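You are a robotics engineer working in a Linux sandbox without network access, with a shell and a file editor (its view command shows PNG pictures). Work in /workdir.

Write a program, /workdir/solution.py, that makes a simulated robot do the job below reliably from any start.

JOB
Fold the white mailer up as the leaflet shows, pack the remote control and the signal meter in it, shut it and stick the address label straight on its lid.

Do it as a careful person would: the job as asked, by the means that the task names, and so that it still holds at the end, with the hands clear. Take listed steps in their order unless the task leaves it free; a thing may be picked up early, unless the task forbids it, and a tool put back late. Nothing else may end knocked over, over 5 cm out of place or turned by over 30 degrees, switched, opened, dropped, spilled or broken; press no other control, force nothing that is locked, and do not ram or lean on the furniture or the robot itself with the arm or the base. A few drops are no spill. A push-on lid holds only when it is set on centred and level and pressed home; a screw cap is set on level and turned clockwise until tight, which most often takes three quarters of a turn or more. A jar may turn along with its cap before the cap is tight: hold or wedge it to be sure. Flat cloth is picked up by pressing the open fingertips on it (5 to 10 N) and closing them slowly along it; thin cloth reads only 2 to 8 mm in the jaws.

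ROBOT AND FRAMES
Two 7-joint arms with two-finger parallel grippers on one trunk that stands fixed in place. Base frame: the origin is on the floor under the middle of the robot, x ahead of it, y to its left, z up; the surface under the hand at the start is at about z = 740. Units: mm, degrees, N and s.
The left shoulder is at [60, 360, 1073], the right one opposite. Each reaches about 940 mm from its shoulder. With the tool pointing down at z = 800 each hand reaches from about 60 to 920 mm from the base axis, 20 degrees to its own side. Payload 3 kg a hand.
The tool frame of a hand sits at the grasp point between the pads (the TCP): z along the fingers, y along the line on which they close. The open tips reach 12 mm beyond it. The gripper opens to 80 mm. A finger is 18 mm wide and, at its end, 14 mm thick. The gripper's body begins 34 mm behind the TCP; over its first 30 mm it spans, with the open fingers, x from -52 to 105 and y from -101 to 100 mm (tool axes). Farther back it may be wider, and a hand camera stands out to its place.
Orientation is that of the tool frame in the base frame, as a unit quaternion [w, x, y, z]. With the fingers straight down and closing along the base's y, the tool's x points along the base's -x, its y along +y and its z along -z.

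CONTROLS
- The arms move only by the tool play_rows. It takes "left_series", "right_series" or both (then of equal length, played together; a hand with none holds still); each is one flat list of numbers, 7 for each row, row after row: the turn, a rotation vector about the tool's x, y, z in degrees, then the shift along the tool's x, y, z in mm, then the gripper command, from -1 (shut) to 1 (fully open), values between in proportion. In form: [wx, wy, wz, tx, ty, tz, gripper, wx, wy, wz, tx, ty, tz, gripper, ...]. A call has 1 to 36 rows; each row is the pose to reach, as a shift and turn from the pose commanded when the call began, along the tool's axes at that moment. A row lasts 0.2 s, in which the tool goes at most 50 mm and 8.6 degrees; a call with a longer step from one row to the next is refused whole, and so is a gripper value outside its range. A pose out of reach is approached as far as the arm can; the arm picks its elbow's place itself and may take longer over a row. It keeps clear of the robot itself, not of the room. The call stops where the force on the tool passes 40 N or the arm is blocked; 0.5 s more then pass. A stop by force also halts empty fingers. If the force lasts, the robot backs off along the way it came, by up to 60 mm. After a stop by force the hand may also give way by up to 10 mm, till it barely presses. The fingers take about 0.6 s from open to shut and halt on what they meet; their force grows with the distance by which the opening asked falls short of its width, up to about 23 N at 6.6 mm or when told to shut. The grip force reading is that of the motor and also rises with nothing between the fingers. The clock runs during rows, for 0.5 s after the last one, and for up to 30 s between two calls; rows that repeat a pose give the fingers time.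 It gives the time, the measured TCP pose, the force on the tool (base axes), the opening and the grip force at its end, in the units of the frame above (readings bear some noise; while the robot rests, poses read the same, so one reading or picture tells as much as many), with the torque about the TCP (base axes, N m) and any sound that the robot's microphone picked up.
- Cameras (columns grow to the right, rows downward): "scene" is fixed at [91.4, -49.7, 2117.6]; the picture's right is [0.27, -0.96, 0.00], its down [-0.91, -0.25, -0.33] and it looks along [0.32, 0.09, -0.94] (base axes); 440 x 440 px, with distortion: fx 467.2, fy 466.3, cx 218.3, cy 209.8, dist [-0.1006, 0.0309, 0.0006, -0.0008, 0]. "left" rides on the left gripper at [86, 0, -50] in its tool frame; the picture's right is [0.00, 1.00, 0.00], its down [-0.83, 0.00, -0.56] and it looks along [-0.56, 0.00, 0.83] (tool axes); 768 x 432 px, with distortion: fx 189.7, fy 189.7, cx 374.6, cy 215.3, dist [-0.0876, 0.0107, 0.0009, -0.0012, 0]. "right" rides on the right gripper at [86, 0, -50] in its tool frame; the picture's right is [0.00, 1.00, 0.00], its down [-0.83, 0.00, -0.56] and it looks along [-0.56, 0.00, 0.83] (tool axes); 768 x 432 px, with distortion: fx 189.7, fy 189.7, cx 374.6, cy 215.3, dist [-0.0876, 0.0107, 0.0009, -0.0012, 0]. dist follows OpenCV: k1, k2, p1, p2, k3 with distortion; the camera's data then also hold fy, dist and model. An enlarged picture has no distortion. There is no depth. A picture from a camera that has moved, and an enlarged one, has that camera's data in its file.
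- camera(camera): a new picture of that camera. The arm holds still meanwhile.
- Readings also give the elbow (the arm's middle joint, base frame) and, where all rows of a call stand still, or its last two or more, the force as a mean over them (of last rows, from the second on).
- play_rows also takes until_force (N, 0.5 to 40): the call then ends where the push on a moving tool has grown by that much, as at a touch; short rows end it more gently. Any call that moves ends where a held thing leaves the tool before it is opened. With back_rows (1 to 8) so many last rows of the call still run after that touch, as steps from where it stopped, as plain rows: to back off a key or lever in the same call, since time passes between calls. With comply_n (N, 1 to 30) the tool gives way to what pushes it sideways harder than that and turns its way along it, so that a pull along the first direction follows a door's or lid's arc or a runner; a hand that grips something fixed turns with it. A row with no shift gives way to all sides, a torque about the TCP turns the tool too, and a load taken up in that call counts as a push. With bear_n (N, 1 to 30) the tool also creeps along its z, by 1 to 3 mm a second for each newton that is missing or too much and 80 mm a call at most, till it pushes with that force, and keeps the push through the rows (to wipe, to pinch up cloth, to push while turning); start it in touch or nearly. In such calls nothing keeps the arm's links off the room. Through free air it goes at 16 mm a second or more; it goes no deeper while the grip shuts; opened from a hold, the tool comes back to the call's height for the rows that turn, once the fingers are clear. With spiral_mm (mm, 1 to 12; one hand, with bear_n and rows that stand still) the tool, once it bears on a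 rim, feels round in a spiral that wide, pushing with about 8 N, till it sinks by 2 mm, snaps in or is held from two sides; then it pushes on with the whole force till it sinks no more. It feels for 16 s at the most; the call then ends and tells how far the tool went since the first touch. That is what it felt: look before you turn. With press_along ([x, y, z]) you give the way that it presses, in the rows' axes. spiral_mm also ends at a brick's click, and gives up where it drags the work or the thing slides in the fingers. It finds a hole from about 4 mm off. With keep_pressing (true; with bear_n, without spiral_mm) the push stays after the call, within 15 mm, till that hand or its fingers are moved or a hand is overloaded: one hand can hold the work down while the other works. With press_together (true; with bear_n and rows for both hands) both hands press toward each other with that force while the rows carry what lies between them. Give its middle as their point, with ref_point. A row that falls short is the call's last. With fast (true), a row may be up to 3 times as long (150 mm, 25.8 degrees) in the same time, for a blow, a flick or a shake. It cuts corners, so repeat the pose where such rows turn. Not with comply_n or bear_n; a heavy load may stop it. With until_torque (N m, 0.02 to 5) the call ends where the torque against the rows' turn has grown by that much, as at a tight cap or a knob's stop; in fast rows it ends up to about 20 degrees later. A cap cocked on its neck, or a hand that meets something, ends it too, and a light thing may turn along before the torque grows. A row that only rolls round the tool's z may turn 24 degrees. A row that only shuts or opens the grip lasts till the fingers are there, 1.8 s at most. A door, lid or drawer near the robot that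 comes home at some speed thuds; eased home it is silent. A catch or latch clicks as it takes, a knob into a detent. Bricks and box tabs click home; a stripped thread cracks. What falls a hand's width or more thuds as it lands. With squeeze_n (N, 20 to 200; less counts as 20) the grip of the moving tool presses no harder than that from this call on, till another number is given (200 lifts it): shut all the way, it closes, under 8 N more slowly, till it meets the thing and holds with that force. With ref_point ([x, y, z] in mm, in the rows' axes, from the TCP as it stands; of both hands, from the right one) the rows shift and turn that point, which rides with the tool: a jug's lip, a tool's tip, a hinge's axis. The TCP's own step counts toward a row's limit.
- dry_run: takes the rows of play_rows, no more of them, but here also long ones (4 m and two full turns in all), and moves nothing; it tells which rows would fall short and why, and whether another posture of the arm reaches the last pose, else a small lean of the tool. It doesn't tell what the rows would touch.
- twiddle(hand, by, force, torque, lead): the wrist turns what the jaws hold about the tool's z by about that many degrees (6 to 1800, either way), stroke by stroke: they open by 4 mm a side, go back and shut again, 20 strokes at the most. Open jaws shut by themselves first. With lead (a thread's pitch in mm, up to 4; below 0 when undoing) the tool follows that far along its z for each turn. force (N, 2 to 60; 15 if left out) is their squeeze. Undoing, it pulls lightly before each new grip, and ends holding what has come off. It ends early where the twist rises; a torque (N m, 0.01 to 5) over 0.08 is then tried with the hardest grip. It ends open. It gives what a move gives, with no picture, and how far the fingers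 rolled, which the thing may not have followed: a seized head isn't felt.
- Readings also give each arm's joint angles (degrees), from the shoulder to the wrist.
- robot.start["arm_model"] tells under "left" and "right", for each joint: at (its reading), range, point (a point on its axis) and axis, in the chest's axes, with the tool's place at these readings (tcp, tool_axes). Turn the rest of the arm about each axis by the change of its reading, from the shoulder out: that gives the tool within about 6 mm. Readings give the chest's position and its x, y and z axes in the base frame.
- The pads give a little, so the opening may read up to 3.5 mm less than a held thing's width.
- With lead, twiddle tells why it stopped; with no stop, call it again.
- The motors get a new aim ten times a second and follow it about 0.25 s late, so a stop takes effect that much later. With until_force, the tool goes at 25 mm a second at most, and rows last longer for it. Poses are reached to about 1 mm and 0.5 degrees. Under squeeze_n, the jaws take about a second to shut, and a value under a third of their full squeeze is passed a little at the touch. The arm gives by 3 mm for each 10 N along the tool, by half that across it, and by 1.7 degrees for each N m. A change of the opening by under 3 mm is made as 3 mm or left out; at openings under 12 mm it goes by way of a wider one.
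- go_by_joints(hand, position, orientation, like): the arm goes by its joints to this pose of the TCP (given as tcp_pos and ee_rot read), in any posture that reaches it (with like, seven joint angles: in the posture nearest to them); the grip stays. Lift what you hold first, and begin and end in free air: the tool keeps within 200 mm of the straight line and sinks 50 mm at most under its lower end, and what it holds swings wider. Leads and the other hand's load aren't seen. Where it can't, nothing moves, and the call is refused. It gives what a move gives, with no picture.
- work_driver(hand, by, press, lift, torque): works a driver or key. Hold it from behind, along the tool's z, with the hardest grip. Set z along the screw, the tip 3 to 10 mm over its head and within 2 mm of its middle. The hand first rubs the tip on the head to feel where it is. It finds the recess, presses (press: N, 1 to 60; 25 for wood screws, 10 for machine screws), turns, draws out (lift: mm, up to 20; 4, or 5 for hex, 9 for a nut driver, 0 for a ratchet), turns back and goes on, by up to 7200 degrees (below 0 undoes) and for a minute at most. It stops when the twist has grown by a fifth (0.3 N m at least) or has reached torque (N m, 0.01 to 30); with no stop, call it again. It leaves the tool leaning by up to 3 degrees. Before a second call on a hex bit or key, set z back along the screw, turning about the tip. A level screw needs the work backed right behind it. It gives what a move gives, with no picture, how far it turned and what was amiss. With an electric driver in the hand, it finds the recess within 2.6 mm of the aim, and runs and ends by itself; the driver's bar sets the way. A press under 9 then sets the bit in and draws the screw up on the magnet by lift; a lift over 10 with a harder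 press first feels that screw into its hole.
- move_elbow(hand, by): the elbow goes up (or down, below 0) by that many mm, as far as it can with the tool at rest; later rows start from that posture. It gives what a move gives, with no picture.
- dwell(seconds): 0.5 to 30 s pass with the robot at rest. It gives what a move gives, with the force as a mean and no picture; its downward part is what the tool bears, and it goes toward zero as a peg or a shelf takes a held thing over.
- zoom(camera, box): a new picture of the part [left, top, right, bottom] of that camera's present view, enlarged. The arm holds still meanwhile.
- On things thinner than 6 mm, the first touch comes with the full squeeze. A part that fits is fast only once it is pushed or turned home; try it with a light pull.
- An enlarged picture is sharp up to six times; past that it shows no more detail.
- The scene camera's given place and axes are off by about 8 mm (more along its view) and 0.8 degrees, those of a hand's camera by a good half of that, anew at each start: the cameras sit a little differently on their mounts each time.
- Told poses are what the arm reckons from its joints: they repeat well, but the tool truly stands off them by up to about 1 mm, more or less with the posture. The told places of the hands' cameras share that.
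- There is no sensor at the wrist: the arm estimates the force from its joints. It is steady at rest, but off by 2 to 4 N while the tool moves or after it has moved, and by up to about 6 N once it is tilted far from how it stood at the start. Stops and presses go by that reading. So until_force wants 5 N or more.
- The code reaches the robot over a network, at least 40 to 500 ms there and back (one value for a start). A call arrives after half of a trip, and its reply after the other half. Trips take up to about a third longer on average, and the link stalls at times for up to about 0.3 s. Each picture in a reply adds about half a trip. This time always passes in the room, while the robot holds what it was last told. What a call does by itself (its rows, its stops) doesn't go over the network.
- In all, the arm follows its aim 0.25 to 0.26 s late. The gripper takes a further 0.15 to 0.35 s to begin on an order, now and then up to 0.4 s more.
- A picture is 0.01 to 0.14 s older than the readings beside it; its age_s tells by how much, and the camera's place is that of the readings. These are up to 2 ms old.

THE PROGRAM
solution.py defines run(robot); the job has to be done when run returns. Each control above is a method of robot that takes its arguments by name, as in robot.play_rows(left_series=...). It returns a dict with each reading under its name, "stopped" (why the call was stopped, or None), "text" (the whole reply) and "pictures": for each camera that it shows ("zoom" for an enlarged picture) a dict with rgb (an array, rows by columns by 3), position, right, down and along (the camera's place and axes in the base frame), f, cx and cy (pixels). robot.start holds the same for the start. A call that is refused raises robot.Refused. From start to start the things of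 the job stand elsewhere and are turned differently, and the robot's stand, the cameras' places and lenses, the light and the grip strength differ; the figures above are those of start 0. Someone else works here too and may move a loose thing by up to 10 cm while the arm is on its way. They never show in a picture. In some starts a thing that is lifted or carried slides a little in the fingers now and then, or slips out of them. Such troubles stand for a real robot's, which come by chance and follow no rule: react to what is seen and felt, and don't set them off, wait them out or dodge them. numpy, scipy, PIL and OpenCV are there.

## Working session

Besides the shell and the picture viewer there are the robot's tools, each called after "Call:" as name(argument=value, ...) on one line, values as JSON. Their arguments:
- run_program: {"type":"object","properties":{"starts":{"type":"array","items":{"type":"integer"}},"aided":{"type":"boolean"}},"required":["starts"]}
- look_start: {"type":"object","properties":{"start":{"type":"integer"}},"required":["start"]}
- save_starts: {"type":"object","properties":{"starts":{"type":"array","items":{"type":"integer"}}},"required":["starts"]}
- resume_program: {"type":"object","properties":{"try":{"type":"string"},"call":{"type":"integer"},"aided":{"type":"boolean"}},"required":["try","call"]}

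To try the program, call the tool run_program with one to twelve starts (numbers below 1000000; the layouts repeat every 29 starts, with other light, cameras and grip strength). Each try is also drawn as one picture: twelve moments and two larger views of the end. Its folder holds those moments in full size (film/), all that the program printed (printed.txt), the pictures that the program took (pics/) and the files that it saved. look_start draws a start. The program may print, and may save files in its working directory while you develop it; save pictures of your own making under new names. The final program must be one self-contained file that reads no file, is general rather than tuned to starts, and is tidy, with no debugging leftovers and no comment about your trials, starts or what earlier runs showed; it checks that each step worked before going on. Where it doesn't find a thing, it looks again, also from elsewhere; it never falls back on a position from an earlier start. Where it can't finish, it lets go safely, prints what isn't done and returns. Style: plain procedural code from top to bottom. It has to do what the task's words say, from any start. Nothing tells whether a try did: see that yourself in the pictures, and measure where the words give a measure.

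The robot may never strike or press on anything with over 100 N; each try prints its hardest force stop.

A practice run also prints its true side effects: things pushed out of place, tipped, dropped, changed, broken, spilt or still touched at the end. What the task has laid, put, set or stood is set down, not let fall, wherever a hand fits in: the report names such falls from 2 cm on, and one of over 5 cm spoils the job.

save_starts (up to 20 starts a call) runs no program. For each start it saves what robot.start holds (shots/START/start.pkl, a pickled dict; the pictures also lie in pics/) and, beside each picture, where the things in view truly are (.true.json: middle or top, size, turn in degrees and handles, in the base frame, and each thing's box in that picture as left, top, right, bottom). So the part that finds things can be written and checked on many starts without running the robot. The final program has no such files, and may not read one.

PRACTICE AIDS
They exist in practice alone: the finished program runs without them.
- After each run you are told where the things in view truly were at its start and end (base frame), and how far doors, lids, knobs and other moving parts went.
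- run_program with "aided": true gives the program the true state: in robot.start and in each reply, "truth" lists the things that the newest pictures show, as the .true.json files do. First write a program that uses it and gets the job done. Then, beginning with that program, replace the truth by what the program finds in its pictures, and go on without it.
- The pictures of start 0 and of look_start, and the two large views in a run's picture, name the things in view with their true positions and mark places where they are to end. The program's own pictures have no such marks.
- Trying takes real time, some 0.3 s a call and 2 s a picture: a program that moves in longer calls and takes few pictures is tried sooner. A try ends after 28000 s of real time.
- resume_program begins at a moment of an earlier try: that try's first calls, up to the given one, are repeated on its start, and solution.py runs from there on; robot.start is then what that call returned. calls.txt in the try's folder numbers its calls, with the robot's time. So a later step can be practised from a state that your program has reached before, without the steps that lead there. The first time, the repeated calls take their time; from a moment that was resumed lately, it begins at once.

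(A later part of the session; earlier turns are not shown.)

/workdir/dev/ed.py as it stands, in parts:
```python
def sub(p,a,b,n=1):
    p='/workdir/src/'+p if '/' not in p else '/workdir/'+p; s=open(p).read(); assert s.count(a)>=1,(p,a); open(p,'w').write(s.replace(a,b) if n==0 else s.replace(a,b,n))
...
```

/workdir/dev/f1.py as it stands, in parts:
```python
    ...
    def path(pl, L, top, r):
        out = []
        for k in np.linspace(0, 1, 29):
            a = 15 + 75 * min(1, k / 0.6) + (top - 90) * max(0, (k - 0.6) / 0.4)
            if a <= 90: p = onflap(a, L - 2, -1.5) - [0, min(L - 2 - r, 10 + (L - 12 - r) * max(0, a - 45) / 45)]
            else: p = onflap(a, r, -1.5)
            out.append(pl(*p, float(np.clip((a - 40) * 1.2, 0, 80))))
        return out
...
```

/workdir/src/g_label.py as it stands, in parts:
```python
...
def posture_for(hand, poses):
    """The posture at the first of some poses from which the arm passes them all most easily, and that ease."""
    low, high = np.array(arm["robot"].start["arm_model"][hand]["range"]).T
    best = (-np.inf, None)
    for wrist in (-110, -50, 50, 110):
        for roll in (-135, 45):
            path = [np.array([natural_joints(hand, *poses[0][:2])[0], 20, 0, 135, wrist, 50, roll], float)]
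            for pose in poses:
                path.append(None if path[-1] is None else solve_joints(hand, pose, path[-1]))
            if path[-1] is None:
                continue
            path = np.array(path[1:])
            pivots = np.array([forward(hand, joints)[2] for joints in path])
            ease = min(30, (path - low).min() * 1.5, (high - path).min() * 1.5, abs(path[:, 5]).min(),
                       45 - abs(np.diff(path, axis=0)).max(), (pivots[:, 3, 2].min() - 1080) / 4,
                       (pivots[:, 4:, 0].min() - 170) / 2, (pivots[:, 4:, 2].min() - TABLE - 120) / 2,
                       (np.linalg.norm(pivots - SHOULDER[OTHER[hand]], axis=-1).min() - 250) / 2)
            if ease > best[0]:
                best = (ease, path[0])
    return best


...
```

```bash
cd /workdir && python - <<'E'
exec(open('dev/ed.py').read())
print(open('dev/ed.py').read())
E
grep -n suppress src/*.py; cat dev/fakeall.sh; cat dev/debug.py; cat dev/L
```

```text
def sub(p,a,b,n=1):
    p='/workdir/src/'+p if '/' not in p else '/workdir/'+p; s=open(p).read(); assert s.count(a)>=1,(p,a); open(p,'w').write(s.replace(a,b) if n==0 else s.replace(a,b,n))
def cut(p,a,b,new):
    p='/workdir/src/'+p if '/' not in p else '/workdir/'+p; s=open(p).read(); i=s.index(a); j=s.index(b,i) if b else len(s); open(p,'w').write(s[:i]+new+s[j:])

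src/a_core.py:6:from contextlib import suppress
cd /workdir; (python dev/fake.py $(seq 0 14) > /tmp/f1.txt 2>&1 &  python dev/fake.py $(seq 15 28) > /tmp/f2.txt 2>&1; wait); cat /tmp/f1.txt /tmp/f2.txt | grep -v "^The m" | sed 's/\. / /g; s/\.\]/]/g; s/  */ /g; s/ lay_label:arms=[0-9]*//; s/ raise_back_wall:arms=3//; s/ -90\]/]/g; s/ 270\]/]/g; s/[SD][0-9]*=\[ */[/g; s/ROLLr=\[[^]]*\] //; s/park /P/g; s/remote=\[[^]]*\]/r/; s/meter=\[[^]]*\]/m/' > /tmp/fall.txt; grep ":\|TROUBLE" /tmp/fall.txt


# ================================================================ development layer
import pickle, sys, time, traceback, base64, zlib
np.set_printoptions(precision=1, suppress=True, linewidth=220)
D = dict(n=0, k=0, truth={}, clock=0, views=[], cpu=0)
LOG = open("log.txt", "w")


def log(*a):
    print("[%d %.0fs]" % (D["n"], D["clock"]), *a, file=LOG, flush=True)


def where_am_i():
    names = [f.name + ":" + str(f.lineno) for f in traceback.extract_stack() if f.name not in (
        "go", "move", "<lambda>", "achieve", "fold_box", "run", "fill_box", "shut_box", "label_box", "jaws", "travel", "by_joints", "call",
        "where_am_i", "_achieve", "<module>", "_run", "wait", "wrapped") and "solution" in f.filename]
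    return names[-1] if names else ""


class Proxy:
    def __init__(s, r, start):
        s._r, s.start, s.Refused = r, start, r.Refused

    def __getattr__(s, name):
        f = getattr(s._r, name)

        def call(**kw):
            SNAP[D["n"]] = pickle.dumps(dict(world={k: v for k, v in world.items() if k[-1] != "lens"},
                                             arm={k: v for k, v in arm.items() if k not in ("robot", "reply")}))
            D["n"] += 1
            try:
                r = f(**kw)
            except s.Refused as e:
                log("REFUSED", name, where_am_i(), e)
                raise
            D["clock"] = r.get("clock", D["clock"])
            for t in r.get("truth", []):
                D["truth"][t["name"].replace("white mailer ", "")] = dict(t, n=D["n"])
            if name in ("camera", "zoom"):
                log(name, where_am_i(), kw)
            else:
                old, arm["reply"] = arm["reply"], r
                hands = [h for h in HANDS if h + "_series" in kw or kw.get("hand") == h] or HANDS
                log(name[:4], where_am_i(), *[f"| {h[0]} {tip(h)} F{force(h)} w{width(h):.1f}" + (
                    " q%s" % np.round(r[h + "_joint angles"]).astype(int) if JOINTS or name == "go_by_joints" else "") for h in hands],
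                    r.get("heard") or "", *[f"SHORT {k[0]} {v}"[:130] for k, v in r.items() if "out of reach" in k], ("STOP " + r["stopped"].split("(the r")[0].replace("the force on the tool ", "")[11:70]) if r["stopped"] else "", changes())
                arm["reply"] = old
            return r
        return call


TN = {"front": "front wall", "back": "back wall", "lid": "lid", "tuck": "tuck flap"}
for _s in HANDS:
    TN.update({_s + " wing": _s + " lid wing", _s + " front ear": _s + " front ear", _s + " back ear": _s + " back ear",
               _s + " outer": _s + " outer wall", _s + " top": _s + " wall top", _s + " inner": _s + " inner wall"})
THING = {"box": "white mailer", "remote": "remote control", "meter": "signal meter", "label": "address label"}


def against_truth(name):
    t = D["truth"].get(THING[name])
    if not t or ("box", "x") not in world or (name, "x") not in world:
        return ""
    d = place(name)[:2] - t["centre"][:2]
    d = d @ spin(t["yaw"])[:2, :2]
    return f"{name} err uv{d} yaw {wrap(world[name, 'yaw'] - t['yaw'], 360 if name in ('box', 'label') else 180):.1f} (age {D['n'] - t['n']})"


def short(name):
    return "".join(w[0] for w in name.split()) if " " in name else name


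def hinge_report():
    out = []
    for name, true in TN.items():
        t = D["truth"].get(true)
        now = t["now"] if t and D["n"] - t["n"] < 4 else None
        if abs(world[name]) > 4 or (now and abs(now) > 4):
            out.append(f"{short(name)}={world[name]:.0f}" + ("" if now is None else f"/{now:.0f}"))
    return " ".join(out)


SNAP, SHOWN = {}, {}


def changes():
    out = []
    for name, true in TN.items():
        t = D["truth"].get(true)
        if t and t["n"] == D["n"] and abs(t["now"] - SHOWN.get(name, 0)) > 1.5:
            SHOWN[name] = t["now"]
            out.append(f"{short(name)}={t['now']:.0f}")
    for name, true in THING.items():
        t = D["truth"].get(true)
        if t and t["n"] == D["n"]:
            now = np.array([*t["centre"], t["yaw"]], float)
            if abs(now - SHOWN.get(name, now + 9)).max() > 1.2:
                SHOWN[name] = now
                out.append(f"{name}@{along_box(now[:3] - point(0, 0, 0))}{wrap(now[3] - world['box', 'yaw']):.0f}" + (f"t{t['tilt']}" if t.get("tilt") else ""))
    return " ".join(out)


def slim():
    w = dict(world)
    for h in HANDS:
        if (h, "lens") in w:
            w[h, "lens"] = {k: (np.zeros(v.shape, np.uint8) if k == "rgb" else v) for k, v in w[h, "lens"].items() if k != "tones"}
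    return w


def traced(name, after):
    plain = globals()[name]

    def wrapped(*a, **kw):
        t = time.process_time()
        r = plain(*a, **kw)
        log("==", name, "cpu %.1f" % (time.process_time() - t), after(r, *a))
        return r
    globals()[name] = wrapped


_as_view = as_view


def as_view(hand, picture):
    view = _as_view(hand, picture)
    if KEEP:
        pickle.dump(dict(view={k: v for k, v in view.items() if k != "tones"}, world=slim() | {(h, "lens"): None for h in HANDS},
                         truth=D["truth"], reply={k: v for k, v in arm["reply"].items() if k.startswith(("left_", "right_"))}),
                    open("v%03d.pkl" % D["n"], "wb"))
    return view


traced("look", lambda r: f"{place('box')} share {share(r):.2f} {against_truth('box')} {hinge_report()}")
traced("calibrate", lambda r: f"{place('box')} {against_truth('box')} mounts {np.array([[world[h, k] for k in range(6)] for h in HANDS]).ravel()}")
traced("survey", lambda r: f"edge {world['edge']} ends {world['ends']} leaflet {place('leaflet')} " + "; ".join(
    f"{n} {place(n)} {against_truth(n)}" for n in THING))
traced("find", lambda r, v, n, *a: f"{n} {r} {world.get((n, 'score'), 0):.2f} " + (str(place(n)) if r else ""))
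traced("relocate", lambda r, h, n: f"{n} moved {r:.1f} {place(n)} {against_truth(n)}")
traced("work_place", lambda r, s, start, f: f"{s} {start} -> {r}")
traced("choose_label_grip", lambda r, *a: f"{r[:2]}")
traced("label_in_hand", lambda r, *a: f"{r}")
traced("lies_inside", lambda r, *a: f"{r}")
_achieve, _run, _recover = achieve, run, recover


def recover(trouble):
    log("TROUBLE", trouble, "".join(f" {f.name}:{f.lineno}" for f in traceback.extract_tb(trouble.__traceback__)))
    _recover(trouble)


def achieve(what, *a, **kw):
    D["k"] += 1
    if RESUME and D["k"] < RESUME["k"]:
        return
    if RESUME and D["k"] == RESUME["k"]:
        world.update(RESUME["world"])
        arm.update(RESUME["arm"])
    log("#### step", D["k"], what)
    pickle.dump(dict(k=D["k"], n=D["n"], world=slim(), arm={k: v for k, v in arm.items() if k != "robot"} | dict(
        reply={k: v for k, v in arm["reply"].items() if k.startswith(("left_", "right_"))}),
        start={k: v for k, v in arm["robot"].start.items() if k not in ("pictures", "truth", "text")}), open("state%02d.pkl" % D["k"], "wb"))
    if D["k"] > STOP:
        raise SystemExit
    _achieve(what, *a, **kw)


def run(robot):
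    if RESUME:
        D["n"] = RESUME["n"]
        globals()["survey"] = lambda: world.update(RESUME["world"], packed=[])
    try:
        if "experiment" in globals():
            world.update(RESUME["world"])
            arm.update(RESUME["arm"], robot=Proxy(robot, dict(RESUME["start"])), reply=robot.start)
            if not RESUME.get("exact"):
                arm.update({h: (*measured(h), width(h) if width(h) > 10 else 0) for h in HANDS})
            experiment()
            raise SystemExit
        _run(Proxy(robot, dict(RESUME["start"], **{k: v for k, v in robot.start.items() if k != "pictures"}) if RESUME else robot.start))
    except SystemExit:
        pass
    except Exception:
        log(traceback.format_exc())
        print(traceback.format_exc()[-700:])
    pickle.dump(SNAP, open("snap.pkl", "wb"))
    log("END cpu", time.process_time())
    print("step", D["k"], "calls", D["n"], "t", D["clock"])
#!/bin/bash
# L run [from-pattern] [to-pattern] [width]
f=$(ls -d /workdir/runs/$1 /workdir/runs/$1_* 2>/dev/null | head -1)/log.txt
sed -n "/${2:-.}/,/${3:-END cpu}/p" $f | grep -v "\] zoom\|\] camera\|== find\|bring_hands\|work_place\|rise:" | sed 's/ play / /; s/\[ */[/g; s/  */ /g; s/\. / /g; s/\.\]/]/g; s/ \]/]/g; s/ [0-9]*s\]/]/' | cut -c1-${4:-200}
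```

```bash
cd /workdir && cat src/c_look.py src/f_pack.py
```

```text
# ---------------------------------------------------------------- looking

def rise(height=200):
    """Take both hands straight up to a height above the table, as far as they can go."""
    for hand in (arm["busy"], OTHER[arm["busy"]]):
        if arm[hand][0][2] < TABLE + height - 5:
            go(hand, shifted(hand, (0, 0, TABLE + height - arm[hand][0][2])), slack=60)


def watching(hand, x, y, z=330, camera=270, tilt=15):
    """The pose that holds a hand's camera over a point of the table."""
    return at(-y, x, z, tool(mirrored(hand, camera), tilt, 270, SQUARE), 80, CAMERA, SQUARE)


def aside(hand):
    return watching(hand, 440, -SIDE[hand] * 340)


def bring_hands(poses, *elbows_out):
    """Take both hands through free air to two poses, the one whose way is clearer first."""
    rise()
    room = {hand: np.linalg.norm(poses[hand][0][:2] - arm[OTHER[hand]][0][:2]) for hand in HANDS}
    first, second = sorted(HANDS, key=room.get, reverse=True)
    postures = {hand: elbow_out(hand, poses[hand]) for hand in elbows_out}
    try:
        travel(first, poses[first], postures.get(first))
    except Trouble:
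        travel(second, aside(second))
        travel(first, poses[first], postures.get(first))
    travel(second, poses[second], postures.get(second))
    move({hand: [poses[hand]] * 3 for hand in HANDS})


def overhead(camera=270, tilt=15, apart=135, ahead=-35, z=330):
    """Poses that hold the two cameras left and right above the middle of the mailer."""
    points = corners(plates("box"))
    x, y, _ = (points.min(axis=0) + points.max(axis=0)) / 2
    return {hand: watching(hand, x + ahead, y - SIDE[hand] * apart, z, camera, tilt) for hand in HANDS}


def look(**hinges):
    """Measure the mailer from above. Hinges that may stand anywhere are given with the angles to try."""
    bring_hands(overhead())
    hinges = {name.replace("_", " "): angles for name, angles in hinges.items()}
    before = dict(world)
    for attempt in range(3):
        if attempt:
            world.update(before)
            bring_hands(overhead(z=280 + 70 * attempt))
            views = [wide_view(hand) for hand in HANDS]
            if world["back"] < 30:
                find(views, "box", place("box") if attempt == 1 else None)
            else:
                if "lid" not in world["fast"]:
                    hinges.setdefault("lid", np.arange(-90, 97, 6))
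                hinge, angles = next(iter(hinges.items()), ("lid", [world["lid"]]))
                find_folded(views, 170 * attempt, np.arange(-60, 61, 10), hinge, angles[::3])
                find_folded(views, 40, np.arange(-12, 13, 3), hinge, angles[::2])
            bring_hands(overhead())
        views = [close_view(hand, "box") for hand in HANDS]
        search(views, {**hinges, **round_about(6, 2)})
        fit_edges(views, "box", loose("box", 20, 10), (12, 6))
        search(views, hinges)
        spread = {name: 20 if name in hinges else 3 for name in PANELS if name in hinges or name not in world["fast"]}
        tally = fit_edges(views, "box", {**loose("box", 10, 5), **spread}, (6, 4, 2.5, 1.5, 1.5))
        world.update({name: min(world[name], 90.0) for name in PANELS if name.endswith(("ear", "lid"))})
        if share(tally) > 0.55:
            return tally
    raise Trouble("the mailer was not found")


def calibrate():
    """Find how the hand cameras sit on their mounts, from pictures of the flat blank taken from three sides."""
    mounts = {(hand, k): 4 if k < 3 else 0.5 for hand in HANDS for k in range(6)}
    for _ in range(3):
        views = []
        for poses in (overhead(z=270), overhead(0, 0, 250, 0, 260), overhead(90, 0, 130, 130, 290),
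                      overhead(0, 0, 220, 60, 330), overhead()):
            move({hand: [pose] for hand, pose in poses.items()})
            views += [close_view(hand, "box") for hand in HANDS]
        world.update(dict.fromkeys(mounts, 0.0))
        fit_edges(views, "box", {**loose("box", 30, 10), **mounts}, (20, 14, 10, 6, 4, 2.5, 1.5))
        if min(share(fit_edges([view], "box", loose("box", 0.01, 0.01), (2,))) for view in views) > 0.6:
            return
        world.update(dict.fromkeys(mounts, 0.0))
        find([wide_view(hand) for hand in HANDS], "box")
    raise Trouble("the flat mailer could not be measured")


def survey():
    """Find the table and everything on it."""
    views, names = [], ("box", "leaflet", "label", *ITEMS)
    for x, apart, z in ((440, 200, 400), (540, 330, 370), (360, 140, 450)):
        move({hand: [watching(hand, x, 30 - SIDE[hand] * apart, z)] for hand in HANDS})
        views += [wide_view(hand) for hand in HANDS]
        find_table(views)
        if all(find(views, name) for name in names):
            break
    else:
        raise Trouble("not all of the things were found")
    calibrate()
    find_table(views)
    for name in names[1:]:
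        find(views, name, place(name))


def relocate(hand, name):
    """Measure a loose thing from where the hand is. Tells how far it lay from where it was last seen."""
    before = place(name)
    view = wide_view(hand)
    if not find([view], name, before):
        return np.inf
    fit_edges([close_view(hand, name)], name, loose(name, 10, 8))
    return np.linalg.norm(place(name)[:2] - before[:2]) + abs(wrap(place(name)[2] - before[2], 180))


# ---------------------------------------------------------------- the remote control and the meter

def item_grip(where, camera, z, opening=0, roll=0):
    return at(0, 0, z, tool(camera, roll, 90, where), opening, where=where)


def outward_camera(hand, where):
    """Of an item's two ends, the azimuth of the one that points to a hand's own side."""
    return 0 if SIDE[hand] * np.sin(np.radians(where[2])) < 0 else 180


def pick_up(hand, name):
    """Take an item from the table by its long sides. Gives the side of it on which the camera is."""
    breadth = SIZES[name][1]
    bring_hands({hand: item_grip(place(name), outward_camera(hand, place(name)), 200, 80),
                 OTHER[hand]: aside(OTHER[hand])})
    if relocate(hand, name) == np.inf:
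        search_for(name)
    for _ in range(4):
        camera = outward_camera(hand, place(name))
        top = heights(("box", "label", "leaflet"))
        if collides(top, item_grip(place(name), camera, 6, breadth + 24)):
            camera = 180 - camera
        if wrist_roll(hand, item_grip(place(name), camera, 75)) > 60:
            rise()
            travel(hand, item_grip(place(name), camera, 200, 80))
        go(hand, item_grip(place(name), camera, 75, 80), mm=25)
        moved = relocate(hand, name)
        if moved < 12:
            break
        if moved == np.inf:
            search_for(name)
    else:
        raise Trouble(f"the {name} does not lie still")
    camera = min((0, 180), key=lambda side: np.linalg.norm(tool(side, where=place(name)) - arm[hand][1]))
    go(hand, item_grip(place(name), camera, 32, breadth + 22), mm=12)
    if not go(hand, item_grip(place(name), camera, 6, breadth + 22), mm=5, until_force=9):
        raise Trouble(f"a finger came down on something by the {name}")
    if abs(jaws(hand, 0, 6) - breadth) > 4:
        raise Trouble(f"the {name} was not between the fingers")
    arm["holding"] = (hand, place(name), camera)
    carry(hand, name, item_grip(place(name), camera, 40))
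    return camera


def carry(hand, name, *way):
    go(hand, *way, mm=20, degrees=6)
    if abs(width(hand) - SIZES[name][1]) > 6:
        arm["holding"] = None
        raise Trouble(f"the {name} slipped out of the fingers")


def set_down(hand, where, camera):
    go(hand, item_grip(where, camera, 40), mm=20, degrees=6)
    go(hand, item_grip(where, camera, 5), mm=3, until_force=7)
    arm["holding"] = None
    jaws(hand, width(hand) + 16)
    go(hand, shifted(hand, (0, 0, 60)), mm=20)


def search_for(name):
    """Look over the whole table for a thing that is not where it was."""
    rise()
    for x in (420, 560):
        bring_hands({hand: watching(hand, x, 30 - SIDE[hand] * 280, 400) for hand in HANDS})
        if find([wide_view(hand) for hand in HANDS], name):
            return
    raise Trouble(f"the {name} was not found")


def park(name, taken):
    """Lay an item down on the nearest free part of the table."""
    hand = "left" if world[name, "y"] > world["box", "y"] else "right"
    camera = pick_up(hand, name)
    start = place(name)
    things = ["label", "leaflet", *(other for other in loose_items() if other != name)]
    busy = taken | (heights(["box", *things]) > 0) | ~on_table(15) | (abs(GRID[..., 1]) < 310)
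    room = cv2.distanceTransform(np.uint8(~busy), cv2.DIST_L2, 5) * CELL
    top, outline = heights(["box", *things]), rim(footprint(name), 10)[0][:, :2]
    options = []
    for middle in GRID[::4, ::4][room[::4, ::4] > 30]:
        for swing in (0, 45, -45, 90, -90):
            where = np.array([*middle, start[2] + swing])
            gap = under(room, laid(outline, where)).min()
            options.append((np.linalg.norm(middle - start[:2]) + abs(swing) / 2 + 12 * max(0, 40 - gap), *where))
    for _, *where in sorted(options):
        pose = item_grip(where, camera, 6, 80)
        if within_reach(hand, pose) and wrist_roll(hand, pose) < 130 and not collides(top, pose):
            carry(hand, name, item_grip(start, camera, 130), item_grip(where, camera, 130))
            set_down(hand, where, camera)
            set_place(name, where)
            return
    raise Trouble(f"there is no free place for the {name}")


def pack(name):
    """Lower an item lengthwise into the box, till it or the palm is just short of touching."""
    hand = "left" if world[name, "y"] > world["box", "y"] else "right"
    camera, where = pick_up(hand, name), place("box")
    inside = mirrored(hand, 0)
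    z = 31 if world["packed"] else 19.5
    carry(hand, name, item_grip(place(name), camera, 135))
    if wrist_roll(hand, item_grip(where, inside, 135)) > 120:
        travel(hand, item_grip(where, inside, 150))
    carry(hand, name, item_grip(where, inside, 135, roll=4), item_grip(where, inside, 80, roll=4))
    go(hand, item_grip(where, inside, z, roll=4), mm=3.5, until_force=8)
    if tip(hand)[2] > z + 14:
        raise Trouble(f"the {name} caught on the rim")
    arm["holding"] = None
    jaws(hand, SIZES[name][1] + 7)
    go(hand, shifted(hand, (0, 0, 110)), mm=15)


def lies_inside(name):
    """Whether the remote's black or the meter's yellow shows over the floor of the box."""
    red, green, blue = np.hstack([tones_over(hand, (-64, 64), (-30, 40), 19) for hand in HANDS])
    return np.mean(red < 0.5 if name == "remote" else green > 1.1 * blue) > 0.03


# ---------------------------------------------------------------- the lid

def on_lid(swing, radius, tuck=0, further=0, above=1.5):
    """(v, z) by the outside of the lid, or further on by the tuck flap. The swing is 0 laid back and 180 shut."""
    return (52.5, 60.5) + radius * unit(swing) + further * unit(swing + tuck) + above * unit(swing + tuck - 90)


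def fence(azimuth, distance, z=36):
    """Open fingers that lean in on the front or the back wall."""
    return at(*(distance + 3) * unit(azimuth), z, leaning(azimuth, 45), 80, (-6, 0, 9))


def swing_lid(front, back):
    """Take the lid far over from behind, so that it stays about upright, while the other hand steadies the box."""
    pusher, holder = leaning(90, 55), leaning(270, 28)

    def behind(swing, gap=0):
        clear = 3 + gap + 14 * max(0, unit(35 - swing)[1])
        return at(0, *on_lid(swing, 86, above=1.5 + clear), pusher, 50, (np.interp(swing, (115, 135), (-6, 6)), 0, 9))

    start = np.clip(world["back"] + world["lid"], 0, 90)
    first = behind(start, 5)
    away = first[0] - 45 * pusher[:, 2] + (0, 0, -15)
    bring_hands({back: (away + (0, 0, 170), *first[1:]), front: at(0, -100, 220, holder, 60)})
    move({back: [(away, *first[1:])], front: [at(0, -100, 120, holder, 60), at(0, -51.5, 80, holder, 60)]}, mm=20)
    go(front, at(0, -51.5, 59, holder, 60), mm=2.5)
    bear(front, 18)
    if tip(front)[2] < 53:
        raise Trouble("the fingers missed the front wall")
    go(back, first, *[behind(swing) for swing in np.linspace(start, 100, 26)], mm=10)
    wait(3)
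    lift_off(front, 10)
    go(front, at(0, -85, 68, holder, 80), fence(270, 75), mm=15)
    go(front, fence(270, 53.3), mm=6)
    go(back, *[behind(swing) for swing in np.linspace(100, 127, 8)], mm=10)
    wait(2)
    go(front, fence(270, 120, 45), mm=15)
    go(back, *[behind(swing) for swing in np.linspace(127, 150, 7)], mm=10)
    wait(4)
    go(back, *[behind(swing) for swing in np.linspace(150, 70, 14)], at(0, 140, 190, pusher, 50), mm=20)
    world["back"], world["lid"] = 88.0, 12.0


def tuck_in(front, back):
    """Astride lid and tuck flap, fold the flap in and press the lid home; the other hand backs the box."""
    camera = mirrored(front, 180)

    def pushing(swing, roll, opening, radius=80, up=0):
        axes = tool(camera, roll, 90)
        return at(0, *(on_lid(swing, radius) + (0, up)), axes, opening,
                  (0, np.sign(along_box(axes[:, 1])[1]) * opening / 2, 12))

    def squeezing(swing, tuck):
        lid, flap = on_lid(swing, 80), on_lid(swing, 99.6, tuck, 27)
        roll = np.degrees(np.arctan2(*(lid - flap)[::-1]))
        return at(0, *(lid + flap) / 2, tool(camera, roll, 90), np.linalg.norm(lid - flap))

    start = min(world["back"] + world["lid"] - 8, 136)
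    bring_hands({back: fence(90, 170, 230), front: at(0, 0, 240, tool(camera), 80)})
    move({front: [pushing(start, -8, 80, 85, 70)], back: [fence(90, 170, 130)]})
    go(front, *[pushing(swing, np.interp(swing, (90, 144), (-8, 5)), 80, np.interp(swing, (90, 144), (85, 80)))
                for swing in np.linspace(start, 144, 16)], mm=9, degrees=5)
    go(back, fence(90, 110, 45), fence(90, 70))
    go(back, fence(90, 53.3), mm=6)
    go(front, *[squeezing(144, tuck) for tuck in np.linspace(min(72, world["tuck"]), 114, 11)],
       *[squeezing(144, 114)] * 4, *[squeezing(swing, 114) for swing in np.linspace(144, 157, 8)], mm=6, degrees=5)
    roll = np.degrees(np.arcsin(along_box(arm[front][1][:, 2])[1]))
    go(front, *[pushing(swing, np.interp(swing, (157, 178), (roll, -3)), np.interp(swing, (157, 166), (28, 34)))
                for swing in np.linspace(157, 187, 30)], mm=6, degrees=5, slack=20)
    wait(2)
    go(front, pushing(170, -3, 34), at(0, -40, 200, tool(camera), 34), mm=10)
    go(back, fence(90, 70), fence(90, 170, 130))
    world["back"], world["lid"], world["tuck"] = 90.0, 90.0, 90.0
```

```bash
cd /workdir && python - <<'E'
exec(open('dev/ed.py').read())
sub('g_label.py','abs(path[:, 5]).min()','path[:, 5].min()')
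sub('a_core.py','from contextlib import suppress\n\n','')
E
time bash dev/fakeall.sh; grep -o "^[0-9]* \|('[a-z]*', ([^)]*)" /tmp/fall.txt | tr '\n' ' ' | head -c 1500; head -c 600 /tmp/fall.txt; python mk.py joints=1; df -h /workdir | tail -1
```

```text
2 t=993 [470 48] raise_back_wall:reachr=6 ROLLl=[470 48] right (36, 0, -1)=3 [518 24 0] right (36, 0, 1)=2
11 t=1023 [470 184 -100] [470 80 -100] ROLLl=[ 470 80 -100] right (36, 0, -1)=2 [518 168 0] right (45, 0, 1)=2 press_label:arms=6
0  1  2  3  4  5  6  7  8  9  10  11  12  13  14  15  16  17  18  19  20  21  22  23  24  25  26  27  28  0 t=1010 [398 32] [446 24] ROLLl=[446 24] right (36, 0, -1)=3 [446 24 0] right (45, 0, 1)=2
1 t=1072 [398 -24] [318 16] Pr [446 16] ROLLl=[446 16] right (36, 0, 1)=3 [446 16 0]
2 t=993 [470 48] raise_back_wall:reachr=6 ROLLl=[470 48] right (36, 0, -1)=3 [518 24 0] right (36, 0, 1)=2
3 t=998 [470 64] ROLLl=[470 64] right (36, 0, -1)=3 [518 24 0] right (36, 0, 1)=2
4 t=1023 [398 16] [446 16] ROLLl=[446 16] right (38, 15, -1)=3 [446 16 0] right (38, -15, 1)=2
5 t=1062 [390 16] Pm [446 16] ROLLl=[446 16] right (38, 15, -1)=3 [446 16 0] right (38, -15, 1)=2
6 t=1089 [411 39 -25] [422 24] [342 24] [/dev/vda        252G  5.2G   76G   7% /
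real	4m20.253s
user	7m18.957s
sys	1m2.892s
```

```bash
cd /workdir && grep "^22 \|^23 " /tmp/fall.txt
```

```text
22 t=1076 Pm [438 8] [366 48] [446 32] ROLLl=[446 32] right (45, 0, -1)=2 [446 32 0] right (45, 0, 1)=2
23 t=1135 Pm [432 65 -25] [438 80] [358 112] [470 136] [502 120 -80] ROLLl=[502 120 -80] right (54, 45, 1)=3 [470 120 0]
```

Call:
run_program(starts=[22,23,0,2,3,4,5,7,8,12], aided=true)

```text
start 22: the program ran to its end; ended at 1201 s after 584 calls; force stops 1, the hardest at 40 N; side effects: none; picture: runs/100_start22/film.png
truly, at the start (base frame, mm): white mailer middle [451.0, -65.0, 741.0], turned -82.0 degrees; remote control middle [557.0, 352.0, 748.0], turned -95.0 degrees; white mailer inside top [455.0, -64.0, 743.0], turned -82.0 degrees; signal meter middle [555.0, 186.0, 748.0], turned -90.0 degrees; address label middle [482.0, -362.0, 815.0], turned -114.0 degrees; label feeder middle [519.0, -379.0, 777.0], turned -114.0 degrees; white mailer right back ear middle [545.0, -168.0, 741.0], turned to 0.0 degrees (shut 90.0, open 0.0); white mailer right inner wall middle [477.0, -253.0, 741.0], turned to 0.0 degrees (shut 90.0, open 0.0); white mailer right lid wing middle [625.0, -148.0, 741.0], turned to 0.0 degrees (shut 90.0, open 0.0); white mailer right wall top middle [472.0, -222.0, 741.0], turned to 0.0 degrees (shut 90.0, open 0.0); white mailer right outer wall middle [468.0, -189.0, 741.0], turned to -0.0 degrees (shut 90.0, open 0.0); white mailer back wall middle [532.0, -54.0, 741.0], turned to -0.0 degrees (shut 90.0, open 0.0); white mailer right front ear middle [388.0, -189.0, 741.0], turned to -0.0 degrees (shut 90.0, open 0.0); white mailer lid middle [610.0, -43.0, 741.0], turned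 to -0.0 degrees (shut 90.0, open 0.0); white mailer left lid wing middle [596.0, 62.0, 741.0], turned to 0.0 degrees (shut 90.0, open 0.0); leaflet middle [816.0, -57.0, 873.0], turned -95.0 degrees
truly, at the end (base frame, mm): signal meter middle [447.0, 14.0, 767.0], turned 0.0 degrees; address label middle [469.0, 13.0, 800.0], turned 0.0 degrees; white mailer lid middle [447.0, 13.0, 798.0], turned to 91.5 degrees (shut 90.0, open 0.0); white mailer front wall middle [447.0, -39.0, 771.0], turned to 89.3 degrees (shut 90.0, open 0.0); white mailer back wall middle [447.0, 64.0, 771.0], turned to 91.1 degrees (shut 90.0, open 0.0); white mailer right wall top middle [540.0, 13.0, 800.0], turned to 91.5 degrees (shut 90.0, open 0.0); white mailer tuck flap middle [447.0, -36.0, 770.0], turned to 88.1 degrees (shut 90.0, open 0.0); white mailer right lid wing middle [532.0, 14.0, 777.0], turned to 89.0 degrees (shut 90.0, open 0.0); white mailer right inner wall middle [536.0, 13.0, 772.0], turned to 87.8 degrees (shut 90.0, open 0.0); white mailer right outer wall middle [543.0, 13.0, 771.0], turned to 89.5 degrees (shut 90.0, open 0.0); white mailer left wall top middle [355.0, 12.0, 800.0], turned to 91.0 degrees (shut 90.0, open 0.0); white mailer left front ear middle [355.0, -17.0, 770.0], turned to 89.4 degrees (shut 90.0, open 0.0); white mailer left lid wing middle [363.0, 14.0, 777.0], turned to 90.0 degrees (shut 90.0, open 0.0); white mailer left inner wall middle [358.0, 12.0, 772.0], turned to 88.3 degrees (shut 90.0, open 0.0); white mailer left outer wall middle [351.0, 12.0, 771.0], turned to 89.5 degrees (shut 90.0, open 0.0); label feeder middle [519.0, -379.0, 777.0], turned -114.0 degrees
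truly, parts that move: white mailer right back ear turns from 90 (shut) to 0 (open) degrees: 0 at the start, -50 to 146.9 on the way, 89.5 at the end; white mailer right inner wall turns from 90 (shut) to 0 (open) degrees: 0 at the start, 0 to 111.4 on the way, 87.8 at the end; white mailer right lid wing turns from 90 (shut) to 0 (open) degrees: 0 at the start, 0 to 153.4 on the way, 89 at the end; white mailer right wall top turns from 90 (shut) to 0 (open) degrees: 0 at the start, -0.4 to 93.1 on the way, 91.5 at the end; white mailer right outer wall turns from 90 (shut) to 0 (open) degrees: -0 at the start, -0 to 90.4 on the way, 89.5 at the end; white mailer back wall turns from 90 (shut) to 0 (open) degrees: -0 at the start, -0 to 153.3 on the way, 91.1 at the end; white mailer right front ear turns from 90 (shut) to 0 (open) degrees: -0 at the start, -34.1 to 143.6 on the way, 89.4 at the end; white mailer lid turns from 90 (shut) to 0 (open) degrees: -0 at the start, -140 to 91.5 on the way, 91.5 at the end
Trouble: a flap slipped off the finger
The mailer is folded, packed, shut and labelled.
step 14 calls 584 t 1199.9

start 23: the program ran to its end; ended at 1187 s after 609 calls; force stops 0; side effects: none; picture: runs/100_start23/film.png
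truly, at the start (base frame, mm): white mailer middle [449.0, 100.0, 741.0], turned 42.0 degrees; remote control middle [455.0, 452.0, 748.0], turned 10.0 degrees; white mailer inside top [447.0, 103.0, 743.0], turned 42.0 degrees; signal meter middle [573.0, 334.0, 748.0], turned 104.0 degrees; address label middle [389.0, -262.0, 815.0], turned -61.0 degrees; leaflet middle [813.0, -13.0, 873.0], turned -94.0 degrees; white mailer right lid wing middle [421.0, 291.0, 741.0], turned to 0.0 degrees (shut 90.0, open 0.0); white mailer right back ear middle [482.0, 236.0, 741.0], turned to 0.0 degrees (shut 90.0, open 0.0); white mailer right inner wall middle [591.0, 227.0, 741.0], turned to -0.0 degrees (shut 90.0, open 0.0); white mailer right wall top middle [567.0, 206.0, 741.0], turned to -0.0 degrees (shut 90.0, open 0.0); white mailer right outer wall middle [543.0, 184.0, 741.0], turned to -0.0 degrees (shut 90.0, open 0.0); white mailer lid middle [342.0, 220.0, 741.0], turned to -0.0 degrees (shut 90.0, open 0.0); white mailer tuck flap middle [292.0, 276.0, 741.0], turned to -0.0 degrees (shut 90.0, open 0.0); white mailer back wall middle [395.0, 161.0, 741.0], turned to -0.0 degrees (shut 90.0, open 0.0); white mailer front wall middle [503.0, 40.0, 741.0], turned to 0.0 degrees (shut 90.0, open 0.0); label feeder middle [425.0, -242.0, 777.0], turned -61.0 degrees
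truly, at the end (base frame, mm): signal meter middle [470.0, 111.0, 767.0], turned 179.0 degrees; address label middle [492.0, 106.0, 800.0], turned 0.0 degrees; white mailer lid middle [470.0, 108.0, 798.0], turned to 91.5 degrees (shut 90.0, open 0.0); white mailer back wall middle [470.0, 158.0, 771.0], turned to 91.2 degrees (shut 90.0, open 0.0); white mailer right wall top middle [563.0, 108.0, 801.0], turned to 87.9 degrees (shut 90.0, open 0.0); white mailer front wall middle [470.0, 56.0, 771.0], turned to 89.3 degrees (shut 90.0, open 0.0); white mailer tuck flap middle [470.0, 59.0, 770.0], turned to 88.1 degrees (shut 90.0, open 0.0); white mailer right lid wing middle [555.0, 109.0, 777.0], turned to 89.4 degrees (shut 90.0, open 0.0); white mailer right inner wall middle [559.0, 108.0, 772.0], turned to 91.4 degrees (shut 90.0, open 0.0); white mailer right outer wall middle [566.0, 108.0, 771.0], turned to 89.5 degrees (shut 90.0, open 0.0); white mailer left wall top middle [378.0, 107.0, 800.0], turned to 91.3 degrees (shut 90.0, open 0.0); white mailer left front ear middle [378.0, 78.0, 770.0], turned to 89.4 degrees (shut 90.0, open 0.0); white mailer left lid wing middle [386.0, 109.0, 777.0], turned to 89.8 degrees (shut 90.0, open 0.0); white mailer left inner wall middle [381.0, 107.0, 772.0], turned to 88.0 degrees (shut 90.0, open 0.0); white mailer left outer wall middle [374.0, 107.0, 771.0], turned to 89.5 degrees (shut 90.0, open 0.0); label feeder middle [424.0, -242.0, 777.0], turned -61.0 degrees
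truly, parts that move: white mailer right lid wing turns from 90 (shut) to 0 (open) degrees: 0 at the start, 0 to 151.3 on the way, 89.4 at the end; white mailer right back ear turns from 90 (shut) to 0 (open) degrees: 0 at the start, -34.6 to 147.9 on the way, 89.5 at the end; white mailer right inner wall turns from 90 (shut) to 0 (open) degrees: -0 at the start, -0 to 120.8 on the way, 91.4 at the end; white mailer right wall top turns from 90 (shut) to 0 (open) degrees: -0 at the start, -0.4 to 89 on the way, 87.9 at the end; white mailer right outer wall turns from 90 (shut) to 0 (open) degrees: -0 at the start, -0.3 to 90.5 on the way, 89.5 at the end; white mailer lid turns from 90 (shut) to 0 (open) degrees: -0 at the start, -140 to 91.5 on the way, 91.5 at the end; white mailer tuck flap turns from 90 (shut) to 0 (open) degrees: -0 at the start, -0 to 112.9 on the way, 88.1 at the end; white mailer back wall turns from 90 (shut) to 0 (open) degrees: -0 at the start, -0 to 148.5 on the way, 91.2 at the end
The mailer is folded, packed, shut and labelled.
step 14 calls 609 t 1185.9

start 0: the program ran to its end; ended at 1158 s after 541 calls; force stops 0; side effects: none; picture: runs/100_start0/film.png
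truly, at the start (base frame, mm): white mailer middle [458.0, -12.0, 741.0], turned -79.0 degrees; remote control middle [485.0, 488.0, 748.0], turned -155.0 degrees; white mailer inside top [462.0, -11.0, 743.0], turned -79.0 degrees; signal meter middle [632.0, 238.0, 748.0], turned -94.0 degrees; address label middle [621.0, -303.0, 815.0], turned -112.0 degrees; white mailer right outer wall middle [482.0, -135.0, 741.0], turned to -0.0 degrees (shut 90.0, open 0.0); white mailer right back ear middle [558.0, -109.0, 741.0], turned to 0.0 degrees (shut 90.0, open 0.0); white mailer left inner wall middle [422.0, 175.0, 741.0], turned to -0.0 degrees (shut 90.0, open 0.0); white mailer right wall top middle [489.0, -167.0, 741.0], turned to -0.0 degrees (shut 90.0, open 0.0); white mailer right inner wall middle [495.0, -198.0, 741.0], turned to -0.0 degrees (shut 90.0, open 0.0); white mailer left wall top middle [428.0, 144.0, 741.0], turned to -0.0 degrees (shut 90.0, open 0.0); white mailer right front ear middle [402.0, -140.0, 741.0], turned to -0.0 degrees (shut 90.0, open 0.0); white mailer back wall middle [538.0, 4.0, 741.0], turned to -0.0 degrees (shut 90.0, open 0.0); white mailer right lid wing middle [636.0, -85.0, 741.0], turned to 0.0 degrees (shut 90.0, open 0.0); white mailer left outer wall middle [434.0, 112.0, 741.0], turned to -0.0 degrees (shut 90.0, open 0.0); white mailer left back ear middle [514.0, 116.0, 741.0], turned to 0.0 degrees (shut 90.0, open 0.0)
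truly, at the end (base frame, mm): signal meter middle [469.0, 20.0, 767.0], turned -3.0 degrees; address label middle [488.0, 14.0, 800.0], turned -1.0 degrees; white mailer lid middle [466.0, 15.0, 798.0], turned to 91.5 degrees (shut 90.0, open 0.0); white mailer back wall middle [466.0, 65.0, 771.0], turned to 91.1 degrees (shut 90.0, open 0.0); white mailer front wall middle [465.0, -38.0, 771.0], turned to 89.3 degrees (shut 90.0, open 0.0); white mailer right wall top middle [558.0, 13.0, 801.0], turned to 85.8 degrees (shut 90.0, open 0.0); white mailer tuck flap middle [465.0, -35.0, 770.0], turned to 88.1 degrees (shut 90.0, open 0.0); white mailer right lid wing middle [550.0, 14.0, 777.0], turned to 89.7 degrees (shut 90.0, open 0.0); white mailer right inner wall middle [554.0, 13.0, 772.0], turned to 93.5 degrees (shut 90.0, open 0.0); white mailer left wall top middle [373.0, 16.0, 800.0], turned to 90.5 degrees (shut 90.0, open 0.0); white mailer right outer wall middle [562.0, 13.0, 771.0], turned to 89.5 degrees (shut 90.0, open 0.0); white mailer left lid wing middle [381.0, 17.0, 777.0], turned to 90.5 degrees (shut 90.0, open 0.0); white mailer left front ear middle [372.0, -14.0, 770.0], turned to 89.4 degrees (shut 90.0, open 0.0); white mailer left inner wall middle [377.0, 16.0, 772.0], turned to 88.8 degrees (shut 90.0, open 0.0); white mailer left outer wall middle [369.0, 16.0, 771.0], turned to 89.5 degrees (shut 90.0, open 0.0); label feeder middle [659.0, -318.0, 777.0], turned -112.0 degrees
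truly, parts that move: white mailer right outer wall turns from 90 (shut) to 0 (open) degrees: -0 at the start, -0.3 to 90.5 on the way, 89.5 at the end; white mailer right back ear turns from 90 (shut) to 0 (open) degrees: 0 at the start, -40.6 to 147.6 on the way, 89.4 at the end; white mailer left inner wall turns from 90 (shut) to 0 (open) degrees: -0 at the start, -0 to 111.1 on the way, 88.8 at the end; white mailer right wall top turns from 90 (shut) to 0 (open) degrees: -0 at the start, -0.4 to 86.1 on the way, 85.8 at the end; white mailer right inner wall turns from 90 (shut) to 0 (open) degrees: -0 at the start, -0 to 113.3 on the way, 93.5 at the end; white mailer left wall top turns from 90 (shut) to 0 (open) degrees: -0 at the start, -0.4 to 92.6 on the way, 90.5 at the end; white mailer right front ear turns from 90 (shut) to 0 (open) degrees: -0 at the start, -32.8 to 144.4 on the way, 89.4 at the end; white mailer back wall turns from 90 (shut) to 0 (open) degrees: -0 at the start, -0 to 149.9 on the way, 91.1 at the end
The mailer is folded, packed, shut and labelled.
step 14 calls 541 t 1156.7

start 2: the program ran to its end; ended at 1145 s after 569 calls; force stops 1, the hardest at 40 N; side effects: none; picture: runs/100_start2/film.png
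truly, at the start (base frame, mm): white mailer middle [526.0, 139.0, 741.0], turned -89.0 degrees; remote control middle [548.0, 489.0, 748.0], turned 56.0 degrees; white mailer inside top [530.0, 139.0, 743.0], turned -89.0 degrees; signal meter middle [679.0, 460.0, 748.0], turned 163.0 degrees; address label middle [754.0, -183.0, 815.0], turned -80.0 degrees; white mailer left inner wall middle [522.0, 329.0, 741.0], turned to -0.0 degrees (shut 90.0, open 0.0); white mailer left front ear middle [444.0, 252.0, 741.0], turned to -0.0 degrees (shut 90.0, open 0.0); white mailer left wall top middle [522.0, 297.0, 741.0], turned to -0.0 degrees (shut 90.0, open 0.0); white mailer left outer wall middle [523.0, 264.0, 741.0], turned to -0.0 degrees (shut 90.0, open 0.0); white mailer right front ear middle [450.0, 22.0, 741.0], turned to -0.0 degrees (shut 90.0, open 0.0); white mailer right wall top middle [530.0, -19.0, 741.0], turned to -0.0 degrees (shut 90.0, open 0.0); white mailer right inner wall middle [531.0, -51.0, 741.0], turned to -0.0 degrees (shut 90.0, open 0.0); white mailer right outer wall middle [530.0, 14.0, 741.0], turned to -0.0 degrees (shut 90.0, open 0.0); white mailer left back ear middle [603.0, 256.0, 741.0], turned to 0.0 degrees (shut 90.0, open 0.0); white mailer front wall middle [446.0, 137.0, 741.0], turned to 0.0 degrees (shut 90.0, open 0.0); white mailer right back ear middle [609.0, 26.0, 741.0], turned to 0.0 degrees (shut 90.0, open 0.0)
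truly, at the end (base frame, mm): signal meter middle [514.0, 16.0, 767.0], turned -179.0 degrees; address label middle [534.0, 12.0, 800.0], turned 0.0 degrees; white mailer lid middle [512.0, 13.0, 798.0], turned to 91.5 degrees (shut 90.0, open 0.0); white mailer back wall middle [512.0, 64.0, 771.0], turned to 91.1 degrees (shut 90.0, open 0.0); white mailer right wall top middle [605.0, 13.0, 801.0], turned to 80.6 degrees (shut 90.0, open 0.0); white mailer front wall middle [512.0, -39.0, 771.0], turned to 89.3 degrees (shut 90.0, open 0.0); white mailer tuck flap middle [512.0, -36.0, 770.0], turned to 88.1 degrees (shut 90.0, open 0.0); white mailer right front ear middle [605.0, -17.0, 770.0], turned to 89.4 degrees (shut 90.0, open 0.0); white mailer right lid wing middle [597.0, 14.0, 777.0], turned to 89.3 degrees (shut 90.0, open 0.0); white mailer right inner wall middle [601.0, 13.0, 773.0], turned to 98.6 degrees (shut 90.0, open 0.0); white mailer left wall top middle [420.0, 13.0, 800.0], turned to 91.2 degrees (shut 90.0, open 0.0); white mailer right outer wall middle [608.0, 13.0, 771.0], turned to 89.6 degrees (shut 90.0, open 0.0); white mailer left front ear middle [419.0, -16.0, 770.0], turned to 89.4 degrees (shut 90.0, open 0.0); white mailer left lid wing middle [428.0, 15.0, 777.0], turned to 90.0 degrees (shut 90.0, open 0.0); white mailer left inner wall middle [423.0, 13.0, 772.0], turned to 88.2 degrees (shut 90.0, open 0.0); white mailer left outer wall middle [416.0, 13.0, 771.0], turned to 89.5 degrees (shut 90.0, open 0.0)
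truly, parts that move: white mailer left inner wall turns from 90 (shut) to 0 (open) degrees: -0 at the start, -0 to 111.5 on the way, 88.2 at the end; white mailer left front ear turns from 90 (shut) to 0 (open) degrees: -0 at the start, -31.6 to 144.3 on the way, 89.4 at the end; white mailer left wall top turns from 90 (shut) to 0 (open) degrees: -0 at the start, -0.4 to 94.6 on the way, 91.2 at the end; white mailer left outer wall turns from 90 (shut) to 0 (open) degrees: -0 at the start, -0 to 90.5 on the way, 89.5 at the end; white mailer right front ear turns from 90 (shut) to 0 (open) degrees: -0 at the start, -31.6 to 144.1 on the way, 89.4 at the end; white mailer right wall top turns from 90 (shut) to 0 (open) degrees: -0 at the start, -0.4 to 80.9 on the way, 80.6 at the end; white mailer right inner wall turns from 90 (shut) to 0 (open) degrees: -0 at the start, -0 to 114.8 on the way, 98.6 at the end; white mailer right outer wall turns from 90 (shut) to 0 (open) degrees: -0 at the start, -0.4 to 90.5 on the way, 89.6 at the end
Trouble: a move was stopped: stopped in row 6 (right hand): the force on the tool passed its limit at 40 N (the readings are from after the stop); the commanded pose is now the measured one
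Trouble: the remote slipped out of the fingers
Trouble: the remote slipped out of the fingers
The mailer is folded, packed, shut and labelled.
step 14 calls 569 t 1143.5

start 3: the program ran to its end; ended at 1289 s after 574 calls; force stops 1, the hardest at 40 N; side effects: none; picture: runs/100_start3/film.png
truly, at the start (base frame, mm): white mailer middle [506.0, 157.0, 741.0], turned -72.0 degrees; remote control middle [635.0, 424.0, 748.0], turned 76.0 degrees; white mailer inside top [510.0, 158.0, 743.0], turned -72.0 degrees; signal meter middle [753.0, 358.0, 748.0], turned 175.0 degrees; address label middle [709.0, -274.0, 815.0], turned -88.0 degrees; white mailer left back ear middle [546.0, 291.0, 741.0], turned to 0.0 degrees (shut 90.0, open 0.0); white mailer left lid wing middle [626.0, 307.0, 741.0], turned to 0.0 degrees (shut 90.0, open 0.0); white mailer left inner wall middle [447.0, 338.0, 741.0], turned to -0.0 degrees (shut 90.0, open 0.0); white mailer left wall top middle [457.0, 308.0, 741.0], turned to -0.0 degrees (shut 90.0, open 0.0); white mailer left outer wall middle [467.0, 276.0, 741.0], turned to -0.0 degrees (shut 90.0, open 0.0); white mailer right inner wall middle [564.0, -24.0, 741.0], turned to -0.0 degrees (shut 90.0, open 0.0); white mailer right wall top middle [555.0, 6.0, 741.0], turned to -0.0 degrees (shut 90.0, open 0.0); white mailer right back ear middle [617.0, 72.0, 741.0], turned to 0.0 degrees (shut 90.0, open 0.0); white mailer right outer wall middle [544.0, 38.0, 741.0], turned to -0.0 degrees (shut 90.0, open 0.0); white mailer right lid wing middle [691.0, 106.0, 741.0], turned to 0.0 degrees (shut 90.0, open 0.0); white mailer lid middle [659.0, 206.0, 741.0], turned to -0.0 degrees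 (shut 90.0, open 0.0)
truly, at the end (base frame, mm): white mailer middle [512.0, 16.0, 741.0], turned 1.0 degrees; remote control middle [510.0, 19.0, 751.0], turned -180.0 degrees; white mailer inside top [511.0, 20.0, 743.0], turned 1.0 degrees; signal meter middle [511.0, 19.0, 767.0], turned 180.0 degrees; address label middle [534.0, 16.0, 800.0], turned 1.0 degrees; white mailer lid middle [512.0, 16.0, 798.0], turned to 91.5 degrees (shut 90.0, open 0.0); white mailer back wall middle [511.0, 67.0, 771.0], turned to 91.1 degrees (shut 90.0, open 0.0); white mailer front wall middle [512.0, -36.0, 771.0], turned to 89.3 degrees (shut 90.0, open 0.0); white mailer right wall top middle [604.0, 17.0, 801.0], turned to 85.8 degrees (shut 90.0, open 0.0); white mailer tuck flap middle [512.0, -33.0, 770.0], turned to 88.0 degrees (shut 90.0, open 0.0); white mailer right lid wing middle [596.0, 18.0, 777.0], turned to 89.3 degrees (shut 90.0, open 0.0); white mailer right inner wall middle [600.0, 17.0, 772.0], turned to 93.4 degrees (shut 90.0, open 0.0); white mailer right outer wall middle [608.0, 17.0, 771.0], turned to 89.5 degrees (shut 90.0, open 0.0); white mailer left wall top middle [419.0, 15.0, 800.0], turned to 91.4 degrees (shut 90.0, open 0.0); white mailer left front ear middle [419.0, -15.0, 770.0], turned to 89.4 degrees (shut 90.0, open 0.0); white mailer left back ear middle [419.0, 43.0, 769.0], turned to 89.5 degrees (shut 90.0, open 0.0)
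truly, parts that move: white mailer left back ear turns from 90 (shut) to 0 (open) degrees: 0 at the start, -38 to 148.2 on the way, 89.5 at the end; white mailer left lid wing turns from 90 (shut) to 0 (open) degrees: 0 at the start, 0 to 151.7 on the way, 89.6 at the end; white mailer left inner wall turns from 90 (shut) to 0 (open) degrees: -0 at the start, -0 to 111.3 on the way, 87.9 at the end; white mailer left wall top turns from 90 (shut) to 0 (open) degrees: -0 at the start, -0.4 to 92.7 on the way, 91.4 at the end; white mailer left outer wall turns from 90 (shut) to 0 (open) degrees: -0 at the start, -0 to 90.5 on the way, 89.5 at the end; white mailer right inner wall turns from 90 (shut) to 0 (open) degrees: -0 at the start, -0 to 116.9 on the way, 93.4 at the end; white mailer right wall top turns from 90 (shut) to 0 (open) degrees: -0 at the start, -0.4 to 87.7 on the way, 85.8 at the end; white mailer right back ear turns from 90 (shut) to 0 (open) degrees: 0 at the start, -38 to 147.8 on the way, 89.5 at the end
Trouble: a move was stopped: stopped in row 7 (right hand): the force on the tool passed its limit at 40 N (the readings are from after the stop); the commanded pose is now the measured one
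Trouble: the meter slipped out of the fingers
The mailer is folded, packed, shut and labelled.
step 14 calls 574 t 1286.6

start 4: the program ran to its end; ended at 1166 s after 548 calls; force stops 3, the hardest at 65 N; side effects: none; picture: runs/100_start4/film.png
truly, at the start (base frame, mm): white mailer middle [472.0, -112.0, 741.0], turned -117.0 degrees; remote control middle [515.0, 335.0, 748.0], turned 50.0 degrees; white mailer inside top [476.0, -114.0, 743.0], turned -117.0 degrees; signal meter middle [653.0, 264.0, 748.0], turned -165.0 degrees; address label middle [686.0, -390.0, 815.0], turned -91.0 degrees; white mailer right back ear middle [492.0, -250.0, 741.0], turned to 0.0 degrees (shut 90.0, open 0.0); white mailer right outer wall middle [416.0, -224.0, 741.0], turned to -0.0 degrees (shut 90.0, open 0.0); white mailer back wall middle [545.0, -148.0, 741.0], turned to -0.0 degrees (shut 90.0, open 0.0); white mailer right lid wing middle [568.0, -279.0, 741.0], turned to 0.0 degrees (shut 90.0, open 0.0); white mailer right wall top middle [401.0, -253.0, 741.0], turned to -0.0 degrees (shut 90.0, open 0.0); white mailer lid middle [616.0, -184.0, 741.0], turned to -0.0 degrees (shut 90.0, open 0.0); white mailer right inner wall middle [386.0, -282.0, 741.0], turned to -0.0 degrees (shut 90.0, open 0.0); white mailer right front ear middle [349.0, -179.0, 741.0], turned to -0.0 degrees (shut 90.0, open 0.0); white mailer left inner wall middle [558.0, 58.0, 741.0], turned to -0.0 degrees (shut 90.0, open 0.0); white mailer front wall middle [400.0, -76.0, 741.0], turned to 0.0 degrees (shut 90.0, open 0.0); white mailer left wall top middle [544.0, 29.0, 741.0], turned to -0.0 degrees (shut 90.0, open 0.0)
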